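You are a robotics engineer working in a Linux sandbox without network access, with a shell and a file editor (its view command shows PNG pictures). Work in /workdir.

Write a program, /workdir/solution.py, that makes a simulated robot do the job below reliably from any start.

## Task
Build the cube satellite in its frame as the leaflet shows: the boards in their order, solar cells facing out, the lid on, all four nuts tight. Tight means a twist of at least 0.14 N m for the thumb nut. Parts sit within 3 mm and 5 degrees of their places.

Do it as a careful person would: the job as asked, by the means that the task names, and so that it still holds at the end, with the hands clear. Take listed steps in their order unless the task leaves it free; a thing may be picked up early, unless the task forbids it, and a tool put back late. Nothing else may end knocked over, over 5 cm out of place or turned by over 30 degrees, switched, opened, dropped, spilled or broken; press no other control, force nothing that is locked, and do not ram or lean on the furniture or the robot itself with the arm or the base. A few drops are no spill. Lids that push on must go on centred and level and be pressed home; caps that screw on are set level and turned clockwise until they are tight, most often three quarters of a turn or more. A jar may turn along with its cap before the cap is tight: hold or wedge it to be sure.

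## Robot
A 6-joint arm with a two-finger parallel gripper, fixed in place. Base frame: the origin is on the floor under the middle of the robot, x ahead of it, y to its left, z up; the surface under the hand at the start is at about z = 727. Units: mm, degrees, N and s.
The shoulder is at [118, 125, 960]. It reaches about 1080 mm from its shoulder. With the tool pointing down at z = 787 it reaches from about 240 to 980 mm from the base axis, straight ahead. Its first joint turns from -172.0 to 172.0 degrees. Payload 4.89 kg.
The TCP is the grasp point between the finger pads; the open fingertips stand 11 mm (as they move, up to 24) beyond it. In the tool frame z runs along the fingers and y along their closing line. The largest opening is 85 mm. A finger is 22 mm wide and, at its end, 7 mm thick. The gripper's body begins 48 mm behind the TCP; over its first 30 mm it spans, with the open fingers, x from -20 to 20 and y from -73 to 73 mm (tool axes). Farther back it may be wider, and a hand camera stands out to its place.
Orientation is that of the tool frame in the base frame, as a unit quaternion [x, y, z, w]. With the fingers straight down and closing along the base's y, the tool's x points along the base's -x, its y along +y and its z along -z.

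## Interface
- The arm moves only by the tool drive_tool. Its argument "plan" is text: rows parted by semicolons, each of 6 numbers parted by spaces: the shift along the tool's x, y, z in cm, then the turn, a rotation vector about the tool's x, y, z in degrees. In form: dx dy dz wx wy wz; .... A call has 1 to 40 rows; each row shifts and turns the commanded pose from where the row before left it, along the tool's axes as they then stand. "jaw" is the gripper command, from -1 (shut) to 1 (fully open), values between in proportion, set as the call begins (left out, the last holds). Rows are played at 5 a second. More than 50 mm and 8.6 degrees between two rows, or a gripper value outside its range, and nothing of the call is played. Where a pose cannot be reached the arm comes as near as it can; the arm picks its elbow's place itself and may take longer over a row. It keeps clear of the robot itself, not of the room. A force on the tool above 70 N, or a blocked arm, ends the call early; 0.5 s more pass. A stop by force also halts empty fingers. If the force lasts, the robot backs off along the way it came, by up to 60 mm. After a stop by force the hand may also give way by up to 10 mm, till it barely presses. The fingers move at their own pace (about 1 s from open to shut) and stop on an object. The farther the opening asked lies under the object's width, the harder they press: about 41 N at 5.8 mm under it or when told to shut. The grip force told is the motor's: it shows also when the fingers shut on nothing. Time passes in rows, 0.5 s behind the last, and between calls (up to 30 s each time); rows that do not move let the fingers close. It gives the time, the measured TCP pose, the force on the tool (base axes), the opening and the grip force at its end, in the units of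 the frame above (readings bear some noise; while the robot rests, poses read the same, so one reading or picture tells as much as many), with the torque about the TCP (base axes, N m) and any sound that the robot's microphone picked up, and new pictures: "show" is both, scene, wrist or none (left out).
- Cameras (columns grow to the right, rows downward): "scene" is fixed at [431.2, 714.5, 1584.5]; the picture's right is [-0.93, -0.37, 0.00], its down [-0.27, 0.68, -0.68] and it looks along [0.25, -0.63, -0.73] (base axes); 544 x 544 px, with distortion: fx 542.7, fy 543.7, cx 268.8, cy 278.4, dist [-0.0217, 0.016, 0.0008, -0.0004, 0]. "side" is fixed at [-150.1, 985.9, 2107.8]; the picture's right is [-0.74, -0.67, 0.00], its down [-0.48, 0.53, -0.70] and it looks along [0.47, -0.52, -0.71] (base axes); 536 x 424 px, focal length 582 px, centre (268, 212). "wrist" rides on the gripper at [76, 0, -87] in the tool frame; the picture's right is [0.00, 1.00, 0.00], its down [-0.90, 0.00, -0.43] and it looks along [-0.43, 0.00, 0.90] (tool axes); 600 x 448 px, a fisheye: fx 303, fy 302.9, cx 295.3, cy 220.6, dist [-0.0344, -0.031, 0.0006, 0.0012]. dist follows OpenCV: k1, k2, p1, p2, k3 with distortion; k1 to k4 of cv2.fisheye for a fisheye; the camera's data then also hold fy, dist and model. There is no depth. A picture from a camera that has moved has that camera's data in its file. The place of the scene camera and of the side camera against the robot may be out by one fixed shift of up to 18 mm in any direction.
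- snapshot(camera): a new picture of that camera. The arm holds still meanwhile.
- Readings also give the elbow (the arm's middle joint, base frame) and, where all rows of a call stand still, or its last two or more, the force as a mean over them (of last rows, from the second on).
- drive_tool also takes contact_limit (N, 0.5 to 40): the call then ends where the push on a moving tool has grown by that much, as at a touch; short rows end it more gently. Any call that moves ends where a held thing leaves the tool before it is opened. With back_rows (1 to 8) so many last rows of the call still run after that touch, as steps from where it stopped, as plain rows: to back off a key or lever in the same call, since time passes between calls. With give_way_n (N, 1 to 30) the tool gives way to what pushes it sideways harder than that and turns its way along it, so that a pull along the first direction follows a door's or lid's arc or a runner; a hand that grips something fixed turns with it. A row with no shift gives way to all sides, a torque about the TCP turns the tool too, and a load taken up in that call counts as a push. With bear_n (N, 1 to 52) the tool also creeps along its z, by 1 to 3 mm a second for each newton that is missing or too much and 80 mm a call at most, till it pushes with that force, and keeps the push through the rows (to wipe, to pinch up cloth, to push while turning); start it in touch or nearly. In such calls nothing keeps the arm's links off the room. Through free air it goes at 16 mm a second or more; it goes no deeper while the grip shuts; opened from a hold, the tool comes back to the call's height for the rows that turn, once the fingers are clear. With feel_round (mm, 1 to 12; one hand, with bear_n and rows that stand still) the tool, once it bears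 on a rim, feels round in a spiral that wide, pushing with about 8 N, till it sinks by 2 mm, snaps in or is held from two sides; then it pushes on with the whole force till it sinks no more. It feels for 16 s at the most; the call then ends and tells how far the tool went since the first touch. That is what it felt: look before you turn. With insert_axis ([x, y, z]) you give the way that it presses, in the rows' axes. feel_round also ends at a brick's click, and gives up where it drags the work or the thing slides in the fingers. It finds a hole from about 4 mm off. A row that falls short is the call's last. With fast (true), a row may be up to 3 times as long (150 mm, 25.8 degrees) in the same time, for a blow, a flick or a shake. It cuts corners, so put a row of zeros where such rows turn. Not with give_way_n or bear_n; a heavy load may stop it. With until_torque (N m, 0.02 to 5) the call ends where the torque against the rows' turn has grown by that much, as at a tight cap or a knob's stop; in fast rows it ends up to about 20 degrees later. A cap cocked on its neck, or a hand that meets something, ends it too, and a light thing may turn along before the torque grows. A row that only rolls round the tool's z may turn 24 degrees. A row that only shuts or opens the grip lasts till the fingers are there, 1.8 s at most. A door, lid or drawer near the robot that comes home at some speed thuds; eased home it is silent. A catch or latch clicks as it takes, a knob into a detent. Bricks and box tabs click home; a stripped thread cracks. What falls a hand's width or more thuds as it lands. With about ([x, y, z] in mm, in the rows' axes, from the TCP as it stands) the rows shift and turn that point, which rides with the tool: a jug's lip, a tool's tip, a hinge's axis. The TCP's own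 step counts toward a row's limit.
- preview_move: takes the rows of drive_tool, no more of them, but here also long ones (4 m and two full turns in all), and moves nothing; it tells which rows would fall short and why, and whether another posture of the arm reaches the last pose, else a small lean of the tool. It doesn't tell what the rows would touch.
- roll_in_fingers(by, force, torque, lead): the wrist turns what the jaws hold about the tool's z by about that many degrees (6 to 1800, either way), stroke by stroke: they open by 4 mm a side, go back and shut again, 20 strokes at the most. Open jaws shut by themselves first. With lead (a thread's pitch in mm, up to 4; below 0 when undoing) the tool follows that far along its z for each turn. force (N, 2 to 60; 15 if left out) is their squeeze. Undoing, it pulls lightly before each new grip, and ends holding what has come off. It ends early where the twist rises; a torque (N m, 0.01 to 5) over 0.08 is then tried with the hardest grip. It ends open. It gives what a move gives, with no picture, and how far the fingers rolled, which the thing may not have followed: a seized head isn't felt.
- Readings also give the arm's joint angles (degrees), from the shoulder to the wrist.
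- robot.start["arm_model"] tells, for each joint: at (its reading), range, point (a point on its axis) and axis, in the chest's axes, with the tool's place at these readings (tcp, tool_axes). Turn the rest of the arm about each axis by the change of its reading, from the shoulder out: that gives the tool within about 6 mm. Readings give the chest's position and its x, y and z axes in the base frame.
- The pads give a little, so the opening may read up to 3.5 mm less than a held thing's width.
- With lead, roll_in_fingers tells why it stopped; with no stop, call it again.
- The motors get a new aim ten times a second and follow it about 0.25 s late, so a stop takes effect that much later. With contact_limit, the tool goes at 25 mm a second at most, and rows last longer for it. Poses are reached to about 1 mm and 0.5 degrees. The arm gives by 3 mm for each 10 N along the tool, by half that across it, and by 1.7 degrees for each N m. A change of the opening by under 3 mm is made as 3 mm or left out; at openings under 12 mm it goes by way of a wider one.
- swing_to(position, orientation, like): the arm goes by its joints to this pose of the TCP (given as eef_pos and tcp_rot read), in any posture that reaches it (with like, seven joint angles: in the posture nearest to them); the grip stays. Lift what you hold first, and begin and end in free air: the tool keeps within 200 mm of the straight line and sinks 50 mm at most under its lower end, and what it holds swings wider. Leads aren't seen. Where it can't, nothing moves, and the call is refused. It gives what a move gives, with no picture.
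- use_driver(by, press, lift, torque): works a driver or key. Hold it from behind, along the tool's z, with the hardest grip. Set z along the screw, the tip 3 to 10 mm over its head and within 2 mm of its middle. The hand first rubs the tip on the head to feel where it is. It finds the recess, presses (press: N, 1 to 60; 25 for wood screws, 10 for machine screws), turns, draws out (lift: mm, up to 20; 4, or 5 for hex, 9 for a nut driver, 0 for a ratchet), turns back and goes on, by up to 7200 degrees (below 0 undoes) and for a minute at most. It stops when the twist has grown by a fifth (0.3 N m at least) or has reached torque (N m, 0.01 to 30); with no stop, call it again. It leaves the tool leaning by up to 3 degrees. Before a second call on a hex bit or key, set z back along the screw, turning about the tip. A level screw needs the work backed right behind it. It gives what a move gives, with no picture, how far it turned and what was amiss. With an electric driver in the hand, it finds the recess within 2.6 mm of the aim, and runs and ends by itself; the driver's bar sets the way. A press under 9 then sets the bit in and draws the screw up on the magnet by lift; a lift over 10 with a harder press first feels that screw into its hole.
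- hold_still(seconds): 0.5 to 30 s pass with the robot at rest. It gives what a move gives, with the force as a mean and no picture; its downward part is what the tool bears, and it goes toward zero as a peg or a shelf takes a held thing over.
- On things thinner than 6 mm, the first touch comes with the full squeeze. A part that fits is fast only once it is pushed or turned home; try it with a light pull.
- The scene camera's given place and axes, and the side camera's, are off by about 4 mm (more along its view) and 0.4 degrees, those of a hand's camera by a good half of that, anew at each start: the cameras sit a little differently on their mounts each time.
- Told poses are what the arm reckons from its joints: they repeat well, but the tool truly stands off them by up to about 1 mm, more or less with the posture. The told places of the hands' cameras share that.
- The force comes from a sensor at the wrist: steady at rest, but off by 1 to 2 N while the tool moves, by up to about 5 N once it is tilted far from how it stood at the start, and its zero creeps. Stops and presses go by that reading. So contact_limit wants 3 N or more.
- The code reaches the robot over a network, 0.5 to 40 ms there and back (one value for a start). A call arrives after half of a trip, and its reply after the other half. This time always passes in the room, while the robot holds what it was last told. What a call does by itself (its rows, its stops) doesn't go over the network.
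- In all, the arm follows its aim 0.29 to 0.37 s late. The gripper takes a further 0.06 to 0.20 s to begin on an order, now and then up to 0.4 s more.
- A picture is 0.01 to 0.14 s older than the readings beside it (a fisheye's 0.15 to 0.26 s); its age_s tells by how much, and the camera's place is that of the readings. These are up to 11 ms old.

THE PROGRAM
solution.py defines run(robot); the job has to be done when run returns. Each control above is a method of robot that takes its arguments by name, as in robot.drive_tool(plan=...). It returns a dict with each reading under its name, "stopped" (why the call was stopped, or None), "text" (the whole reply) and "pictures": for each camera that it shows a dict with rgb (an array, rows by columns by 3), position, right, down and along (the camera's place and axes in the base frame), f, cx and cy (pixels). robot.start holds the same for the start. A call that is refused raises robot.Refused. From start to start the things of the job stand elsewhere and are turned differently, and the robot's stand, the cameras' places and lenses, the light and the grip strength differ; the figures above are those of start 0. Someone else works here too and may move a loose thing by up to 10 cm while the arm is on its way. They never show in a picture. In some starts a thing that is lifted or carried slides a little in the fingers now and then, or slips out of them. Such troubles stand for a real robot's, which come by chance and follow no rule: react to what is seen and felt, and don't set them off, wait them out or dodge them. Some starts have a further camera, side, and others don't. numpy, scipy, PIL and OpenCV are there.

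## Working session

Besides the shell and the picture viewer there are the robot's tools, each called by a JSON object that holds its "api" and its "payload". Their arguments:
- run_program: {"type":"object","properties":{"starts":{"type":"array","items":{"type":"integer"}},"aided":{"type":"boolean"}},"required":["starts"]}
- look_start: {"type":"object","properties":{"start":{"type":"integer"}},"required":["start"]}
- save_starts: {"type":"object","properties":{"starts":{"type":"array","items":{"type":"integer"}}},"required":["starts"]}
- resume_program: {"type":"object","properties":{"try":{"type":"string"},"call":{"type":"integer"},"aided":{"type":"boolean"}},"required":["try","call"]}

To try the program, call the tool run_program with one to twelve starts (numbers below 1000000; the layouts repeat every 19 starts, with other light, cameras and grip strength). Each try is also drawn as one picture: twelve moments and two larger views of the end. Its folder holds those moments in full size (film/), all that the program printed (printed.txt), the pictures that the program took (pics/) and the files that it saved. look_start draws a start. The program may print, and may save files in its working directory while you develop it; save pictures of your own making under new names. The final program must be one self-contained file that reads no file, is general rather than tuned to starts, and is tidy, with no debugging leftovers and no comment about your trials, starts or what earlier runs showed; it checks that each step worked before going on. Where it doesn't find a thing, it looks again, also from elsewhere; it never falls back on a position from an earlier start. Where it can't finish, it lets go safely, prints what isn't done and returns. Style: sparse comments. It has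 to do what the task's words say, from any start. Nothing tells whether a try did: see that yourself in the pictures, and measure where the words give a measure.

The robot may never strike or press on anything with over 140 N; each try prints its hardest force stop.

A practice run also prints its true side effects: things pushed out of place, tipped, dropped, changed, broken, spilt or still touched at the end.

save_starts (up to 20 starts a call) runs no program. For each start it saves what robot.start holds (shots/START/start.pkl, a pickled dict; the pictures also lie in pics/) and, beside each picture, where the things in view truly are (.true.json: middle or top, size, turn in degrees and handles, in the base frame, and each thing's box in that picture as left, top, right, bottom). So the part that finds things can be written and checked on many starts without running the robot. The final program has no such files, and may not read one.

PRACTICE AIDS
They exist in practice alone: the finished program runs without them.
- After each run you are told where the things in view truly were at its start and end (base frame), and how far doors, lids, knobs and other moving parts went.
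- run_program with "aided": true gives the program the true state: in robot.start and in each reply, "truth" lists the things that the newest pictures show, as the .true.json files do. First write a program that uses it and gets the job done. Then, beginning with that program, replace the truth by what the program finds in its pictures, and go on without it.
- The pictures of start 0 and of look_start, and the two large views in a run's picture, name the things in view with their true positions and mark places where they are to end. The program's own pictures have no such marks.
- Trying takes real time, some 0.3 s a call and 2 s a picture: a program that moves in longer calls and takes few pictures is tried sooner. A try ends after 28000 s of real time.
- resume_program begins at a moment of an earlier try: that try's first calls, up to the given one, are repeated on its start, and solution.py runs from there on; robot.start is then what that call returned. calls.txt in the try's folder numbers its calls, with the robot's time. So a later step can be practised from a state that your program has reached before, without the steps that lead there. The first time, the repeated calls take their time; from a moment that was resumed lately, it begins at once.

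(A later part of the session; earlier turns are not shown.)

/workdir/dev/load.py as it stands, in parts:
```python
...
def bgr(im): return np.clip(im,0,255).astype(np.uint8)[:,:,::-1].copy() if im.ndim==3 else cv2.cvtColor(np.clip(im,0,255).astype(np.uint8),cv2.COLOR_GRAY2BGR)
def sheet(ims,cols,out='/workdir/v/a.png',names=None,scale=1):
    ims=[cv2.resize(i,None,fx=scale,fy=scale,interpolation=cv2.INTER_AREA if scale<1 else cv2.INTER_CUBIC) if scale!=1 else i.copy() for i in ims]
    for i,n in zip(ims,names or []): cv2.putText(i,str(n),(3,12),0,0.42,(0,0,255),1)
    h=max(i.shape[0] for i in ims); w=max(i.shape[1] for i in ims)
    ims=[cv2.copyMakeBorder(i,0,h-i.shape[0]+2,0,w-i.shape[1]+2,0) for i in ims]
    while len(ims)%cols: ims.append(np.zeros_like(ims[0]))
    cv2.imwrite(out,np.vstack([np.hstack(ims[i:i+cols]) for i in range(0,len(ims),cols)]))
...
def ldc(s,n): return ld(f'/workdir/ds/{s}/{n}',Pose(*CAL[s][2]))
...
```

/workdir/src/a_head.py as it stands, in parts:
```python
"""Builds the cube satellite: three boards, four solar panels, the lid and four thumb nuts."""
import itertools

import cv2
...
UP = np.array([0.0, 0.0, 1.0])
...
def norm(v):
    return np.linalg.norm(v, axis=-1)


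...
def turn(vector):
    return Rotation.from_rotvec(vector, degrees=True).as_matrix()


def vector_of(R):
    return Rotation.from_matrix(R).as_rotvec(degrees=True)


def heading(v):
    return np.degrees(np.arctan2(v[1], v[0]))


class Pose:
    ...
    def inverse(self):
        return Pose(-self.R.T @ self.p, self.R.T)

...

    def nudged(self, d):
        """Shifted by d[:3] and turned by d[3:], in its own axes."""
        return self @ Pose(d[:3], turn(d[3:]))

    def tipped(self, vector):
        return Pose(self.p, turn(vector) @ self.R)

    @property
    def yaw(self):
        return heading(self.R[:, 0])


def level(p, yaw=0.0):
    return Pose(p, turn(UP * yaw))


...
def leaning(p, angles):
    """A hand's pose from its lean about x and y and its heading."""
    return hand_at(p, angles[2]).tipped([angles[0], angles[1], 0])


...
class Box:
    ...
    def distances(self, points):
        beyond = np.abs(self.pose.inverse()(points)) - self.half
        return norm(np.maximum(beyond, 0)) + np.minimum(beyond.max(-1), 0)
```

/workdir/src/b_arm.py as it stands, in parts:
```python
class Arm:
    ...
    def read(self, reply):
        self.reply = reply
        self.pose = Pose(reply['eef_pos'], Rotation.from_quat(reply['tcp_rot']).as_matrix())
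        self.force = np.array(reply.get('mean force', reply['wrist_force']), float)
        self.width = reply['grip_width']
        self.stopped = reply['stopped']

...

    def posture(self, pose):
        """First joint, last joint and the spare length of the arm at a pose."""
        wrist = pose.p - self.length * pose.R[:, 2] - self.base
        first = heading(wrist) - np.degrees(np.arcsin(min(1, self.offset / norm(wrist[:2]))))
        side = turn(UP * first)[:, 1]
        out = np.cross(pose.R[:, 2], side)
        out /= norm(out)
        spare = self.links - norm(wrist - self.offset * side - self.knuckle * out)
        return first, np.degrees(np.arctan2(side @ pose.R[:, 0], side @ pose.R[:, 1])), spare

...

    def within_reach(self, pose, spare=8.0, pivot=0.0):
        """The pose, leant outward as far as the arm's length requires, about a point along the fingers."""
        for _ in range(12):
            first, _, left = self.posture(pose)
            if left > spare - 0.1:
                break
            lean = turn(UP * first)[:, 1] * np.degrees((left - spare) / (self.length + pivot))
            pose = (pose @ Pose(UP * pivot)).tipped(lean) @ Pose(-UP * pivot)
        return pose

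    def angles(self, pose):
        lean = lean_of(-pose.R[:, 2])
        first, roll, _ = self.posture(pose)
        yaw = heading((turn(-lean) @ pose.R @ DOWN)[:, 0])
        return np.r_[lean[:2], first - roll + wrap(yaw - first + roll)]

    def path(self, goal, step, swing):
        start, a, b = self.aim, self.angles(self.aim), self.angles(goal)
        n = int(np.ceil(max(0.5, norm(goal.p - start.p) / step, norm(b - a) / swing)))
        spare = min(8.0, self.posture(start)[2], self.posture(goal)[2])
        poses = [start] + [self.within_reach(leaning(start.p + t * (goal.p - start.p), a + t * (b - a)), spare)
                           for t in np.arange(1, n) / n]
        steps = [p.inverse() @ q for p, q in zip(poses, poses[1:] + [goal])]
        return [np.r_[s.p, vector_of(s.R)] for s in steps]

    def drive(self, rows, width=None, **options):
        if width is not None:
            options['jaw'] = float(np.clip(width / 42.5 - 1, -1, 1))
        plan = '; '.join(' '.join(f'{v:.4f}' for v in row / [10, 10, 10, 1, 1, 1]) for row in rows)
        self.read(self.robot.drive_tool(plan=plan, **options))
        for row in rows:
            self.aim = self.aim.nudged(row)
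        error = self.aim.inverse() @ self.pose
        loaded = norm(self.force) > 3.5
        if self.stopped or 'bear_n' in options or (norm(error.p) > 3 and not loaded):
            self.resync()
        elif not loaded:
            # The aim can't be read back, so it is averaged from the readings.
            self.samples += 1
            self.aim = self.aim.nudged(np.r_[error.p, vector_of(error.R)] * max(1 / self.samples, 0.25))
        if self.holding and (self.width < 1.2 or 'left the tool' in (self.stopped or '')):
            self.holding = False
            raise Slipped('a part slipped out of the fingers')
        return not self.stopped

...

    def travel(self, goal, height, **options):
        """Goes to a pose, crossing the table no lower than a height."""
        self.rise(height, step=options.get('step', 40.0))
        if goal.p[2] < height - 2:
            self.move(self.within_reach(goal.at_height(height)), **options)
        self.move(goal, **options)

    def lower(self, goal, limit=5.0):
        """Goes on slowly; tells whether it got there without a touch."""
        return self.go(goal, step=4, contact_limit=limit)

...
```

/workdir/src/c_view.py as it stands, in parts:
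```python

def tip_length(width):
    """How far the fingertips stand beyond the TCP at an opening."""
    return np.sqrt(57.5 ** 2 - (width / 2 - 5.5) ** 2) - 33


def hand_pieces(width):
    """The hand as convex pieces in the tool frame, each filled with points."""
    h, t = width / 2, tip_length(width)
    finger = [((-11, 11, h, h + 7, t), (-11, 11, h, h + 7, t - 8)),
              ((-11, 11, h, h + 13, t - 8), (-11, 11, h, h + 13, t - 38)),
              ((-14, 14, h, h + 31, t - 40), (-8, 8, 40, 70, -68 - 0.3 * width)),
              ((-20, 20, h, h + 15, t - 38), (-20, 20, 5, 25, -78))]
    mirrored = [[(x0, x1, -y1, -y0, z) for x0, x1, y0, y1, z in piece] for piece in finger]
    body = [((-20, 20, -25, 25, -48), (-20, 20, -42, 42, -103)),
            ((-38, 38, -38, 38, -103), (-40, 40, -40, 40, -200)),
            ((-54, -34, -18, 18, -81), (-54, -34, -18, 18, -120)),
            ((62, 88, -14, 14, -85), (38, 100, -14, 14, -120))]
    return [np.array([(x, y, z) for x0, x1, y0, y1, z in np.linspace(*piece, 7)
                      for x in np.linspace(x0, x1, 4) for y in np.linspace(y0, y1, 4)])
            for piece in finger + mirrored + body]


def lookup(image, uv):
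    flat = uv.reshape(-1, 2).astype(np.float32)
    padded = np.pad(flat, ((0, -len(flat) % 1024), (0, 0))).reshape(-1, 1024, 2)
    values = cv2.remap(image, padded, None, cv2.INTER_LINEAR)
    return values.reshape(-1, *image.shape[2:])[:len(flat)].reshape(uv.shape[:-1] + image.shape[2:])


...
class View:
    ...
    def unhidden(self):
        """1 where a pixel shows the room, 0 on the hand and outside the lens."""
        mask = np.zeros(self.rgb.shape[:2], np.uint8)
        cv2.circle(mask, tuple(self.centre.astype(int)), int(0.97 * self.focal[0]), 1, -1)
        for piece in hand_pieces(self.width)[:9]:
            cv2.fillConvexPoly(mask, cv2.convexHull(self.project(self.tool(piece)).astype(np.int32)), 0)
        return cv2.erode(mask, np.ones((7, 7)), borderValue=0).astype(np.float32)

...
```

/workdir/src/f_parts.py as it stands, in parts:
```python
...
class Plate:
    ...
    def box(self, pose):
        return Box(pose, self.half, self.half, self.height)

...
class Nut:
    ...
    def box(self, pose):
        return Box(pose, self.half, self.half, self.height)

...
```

View /workdir/v/a.png

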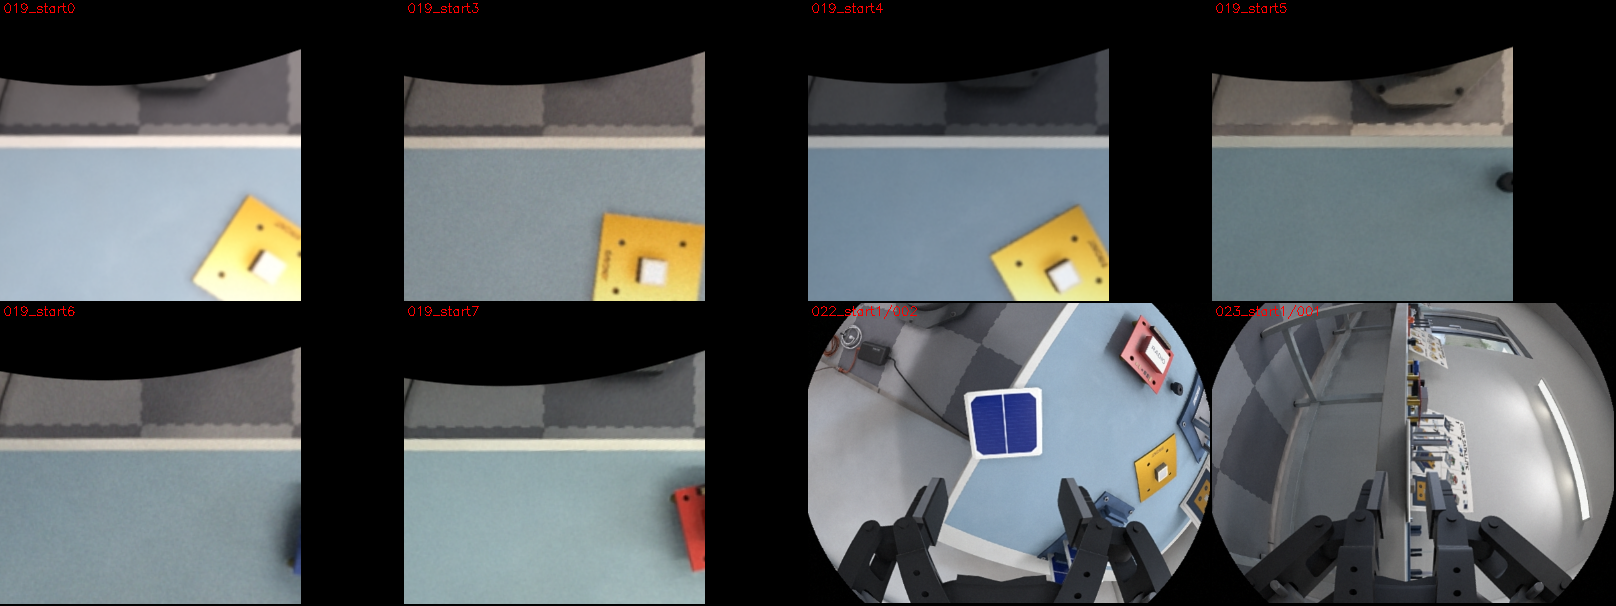

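```bash
cd /workdir; cp -r src dev/src_old2; python3 - <<'E'
s=open('src/a_head.py').read()
s=s.replace("import itertools\n","import functools\nimport itertools\n")
s=s.replace('''    @property
    def yaw(self):
        return heading(self.R[:, 0])
''','''    @property
    def yaw(self):
        return heading(self.R[:, 0])

    @property
    def tilt(self):
        return np.degrees(np.arccos(np.clip(self.R[2, 2], -1, 1)))
''')
s=s.replace('''        return norm(np.maximum(beyond, 0)) + np.minimum(beyond.max(-1), 0)
''','''        return norm(np.maximum(beyond, 0)) + np.minimum(beyond.max(-1), 0)

    def crossing(self, points, way, margin=0.0):
        """How far along a way each point enters and leaves the box."""
        start, way = self.pose.inverse()(points), way @ self.pose.R + 1e-9
        a, b = ((side * (self.half + margin) - start) / way for side in (-1, 1))
        return np.minimum(a, b).max(-1), np.maximum(a, b).min(-1)

    def lift(self, points, margin):
        """How far the points have to rise to pass over the box."""
        enter, leave = self.crossing(points, UP, margin)
        return leave[enter < leave].max(initial=-np.inf)
''')
open('src/a_head.py','w').write(s)

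s=open('src/c_view.py').read()
i=s.index('def tip_length'); j=s.index('def lookup')
hand=s[i:j]
s=s[:i]+s[j:]
open('src/c_view.py','w').write(s)
hand=hand.replace("def hand_pieces","@functools.lru_cache(None)\ndef hand_pieces")
s=open('src/b_arm.py').read()
s='\n\n'+hand+s.lstrip('\n')
i=s.index('    def posture'); j=s.index('    def within_reach')
s=s[:i]+'''    def joints(self, pose):
        """The first joint's angle, the common axis of the next three, and the wrist's two centres."""
        wrist = pose.p - self.length * pose.R[:, 2]
        first = heading(wrist - self.base) - np.degrees(np.arcsin(min(1, self.offset / norm((wrist - self.base)[:2]))))
        side = turn(UP * first)[:, 1]
        out = np.cross(pose.R[:, 2], side)
        return first, side, wrist, wrist - self.knuckle * out / norm(out)

    def posture(self, pose):
        """First joint, last joint and the spare length of the arm at a pose."""
        first, side, _, knuckle = self.joints(pose)
        spare = self.links - norm(knuckle - self.offset * side - self.base)
        return first, np.degrees(np.arctan2(side @ pose.R[:, 0], side @ pose.R[:, 1])), spare

    def reaches(self, pose, spare=8.0, ease=0.0):
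        """Whether the arm gets to a pose with its wrist some degrees off its limits."""
        first, roll, left = self.posture(pose)
        outward, sideways, up = pose.R[:, 2] @ turn(UP * first)
        return (left >= spare and abs(roll) <= self.roll_limit - ease and abs(sideways) < np.cos(np.radians(17 + ease))
                and -105 < np.degrees(np.arctan2(outward, -up)) < 65)

    def body(self, pose, *widths):
        """Points of the hand at some openings, and of the wrist."""
        _, side, wrist, knuckle = self.joints(pose)
        ball = 55 * np.r_[np.eye(3), -np.eye(3)]
        hand = np.concatenate([piece for width in widths for piece in hand_pieces(round(width))])
        return np.concatenate([pose(hand), wrist + ball, knuckle + ball, knuckle - self.offset * side + ball])

'''+s[j:]
i=s.index('    def path'); j=s.index('    def drive')
s=s[:i]+'''    def between(self, goal, shares):
        """Poses on the way to a goal."""
        start, a, b = self.aim, self.angles(self.aim), self.angles(goal)
        spare = min(8.0, self.posture(start)[2], self.posture(goal)[2])
        return [self.within_reach(leaning(start.p + t * (goal.p - start.p), a + t * (b - a)), spare) for t in shares]

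    def path(self, goal, step, swing):
        n = int(np.ceil(max(0.5, norm(goal.p - self.aim.p) / step, norm(self.angles(goal) - self.angles(self.aim)) / swing)))
        poses = [self.aim] + self.between(goal, np.arange(1, n) / n)
        steps = [p.inverse() @ q for p, q in zip(poses, poses[1:] + [goal])]
        return [np.r_[s.p, vector_of(s.R)] for s in steps]

'''+s[j:]
i=s.index('    def travel'); j=s.index('    def lower')
s=s[:i]+s[j:]
open('src/b_arm.py','w').write(s)
s=open('src/c_view.py').read()
s=s.replace("hand_pieces(self.width)[:9]","hand_pieces(round(self.width))[:9]")
open('src/c_view.py','w').write(s)
E
sed -n 1,30p src/b_arm.py; cd dev; cat > t8.py <<'E'
from load import *
ims=[]
for n in ('battery0_b','computer0_b','radio0_b','antenna0_b','thumb0_b','fr2'):
    v=ldc(4,n); ims.append(cv2.resize(bgr(v.rgb)[40:340,130:460],None,fx=1.6,fy=1.6,interpolation=cv2.INTER_CUBIC))
sheet(ims,3)
E
python3 t8.py
```

```text
def tip_length(width):
    """How far the fingertips stand beyond the TCP at an opening."""
    return np.sqrt(57.5 ** 2 - (width / 2 - 5.5) ** 2) - 33


@functools.lru_cache(None)
def hand_pieces(width):
    """The hand as convex pieces in the tool frame, each filled with points."""
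    h, t = width / 2, tip_length(width)
    finger = [((-11, 11, h, h + 7, t), (-11, 11, h, h + 7, t - 8)),
              ((-11, 11, h, h + 13, t - 8), (-11, 11, h, h + 13, t - 38)),
              ((-14, 14, h, h + 31, t - 40), (-8, 8, 40, 70, -68 - 0.3 * width)),
              ((-20, 20, h, h + 15, t - 38), (-20, 20, 5, 25, -78))]
    mirrored = [[(x0, x1, -y1, -y0, z) for x0, x1, y0, y1, z in piece] for piece in finger]
    body = [((-20, 20, -25, 25, -48), (-20, 20, -42, 42, -103)),
            ((-38, 38, -38, 38, -103), (-40, 40, -40, 40, -200)),
            ((-54, -34, -18, 18, -81), (-54, -34, -18, 18, -120)),
            ((62, 88, -14, 14, -85), (38, 100, -14, 14, -120))]
    return [np.array([(x, y, z) for x0, x1, y0, y1, z in np.linspace(*piece, 7)
                      for x in np.linspace(x0, x1, 4) for y in np.linspace(y0, y1, 4)])
            for piece in finger + mirrored + body]


class Arm:
    """Moves the tool to poses in the base frame and keeps the latest readings."""

    def __init__(self, robot):
        self.robot = robot
```

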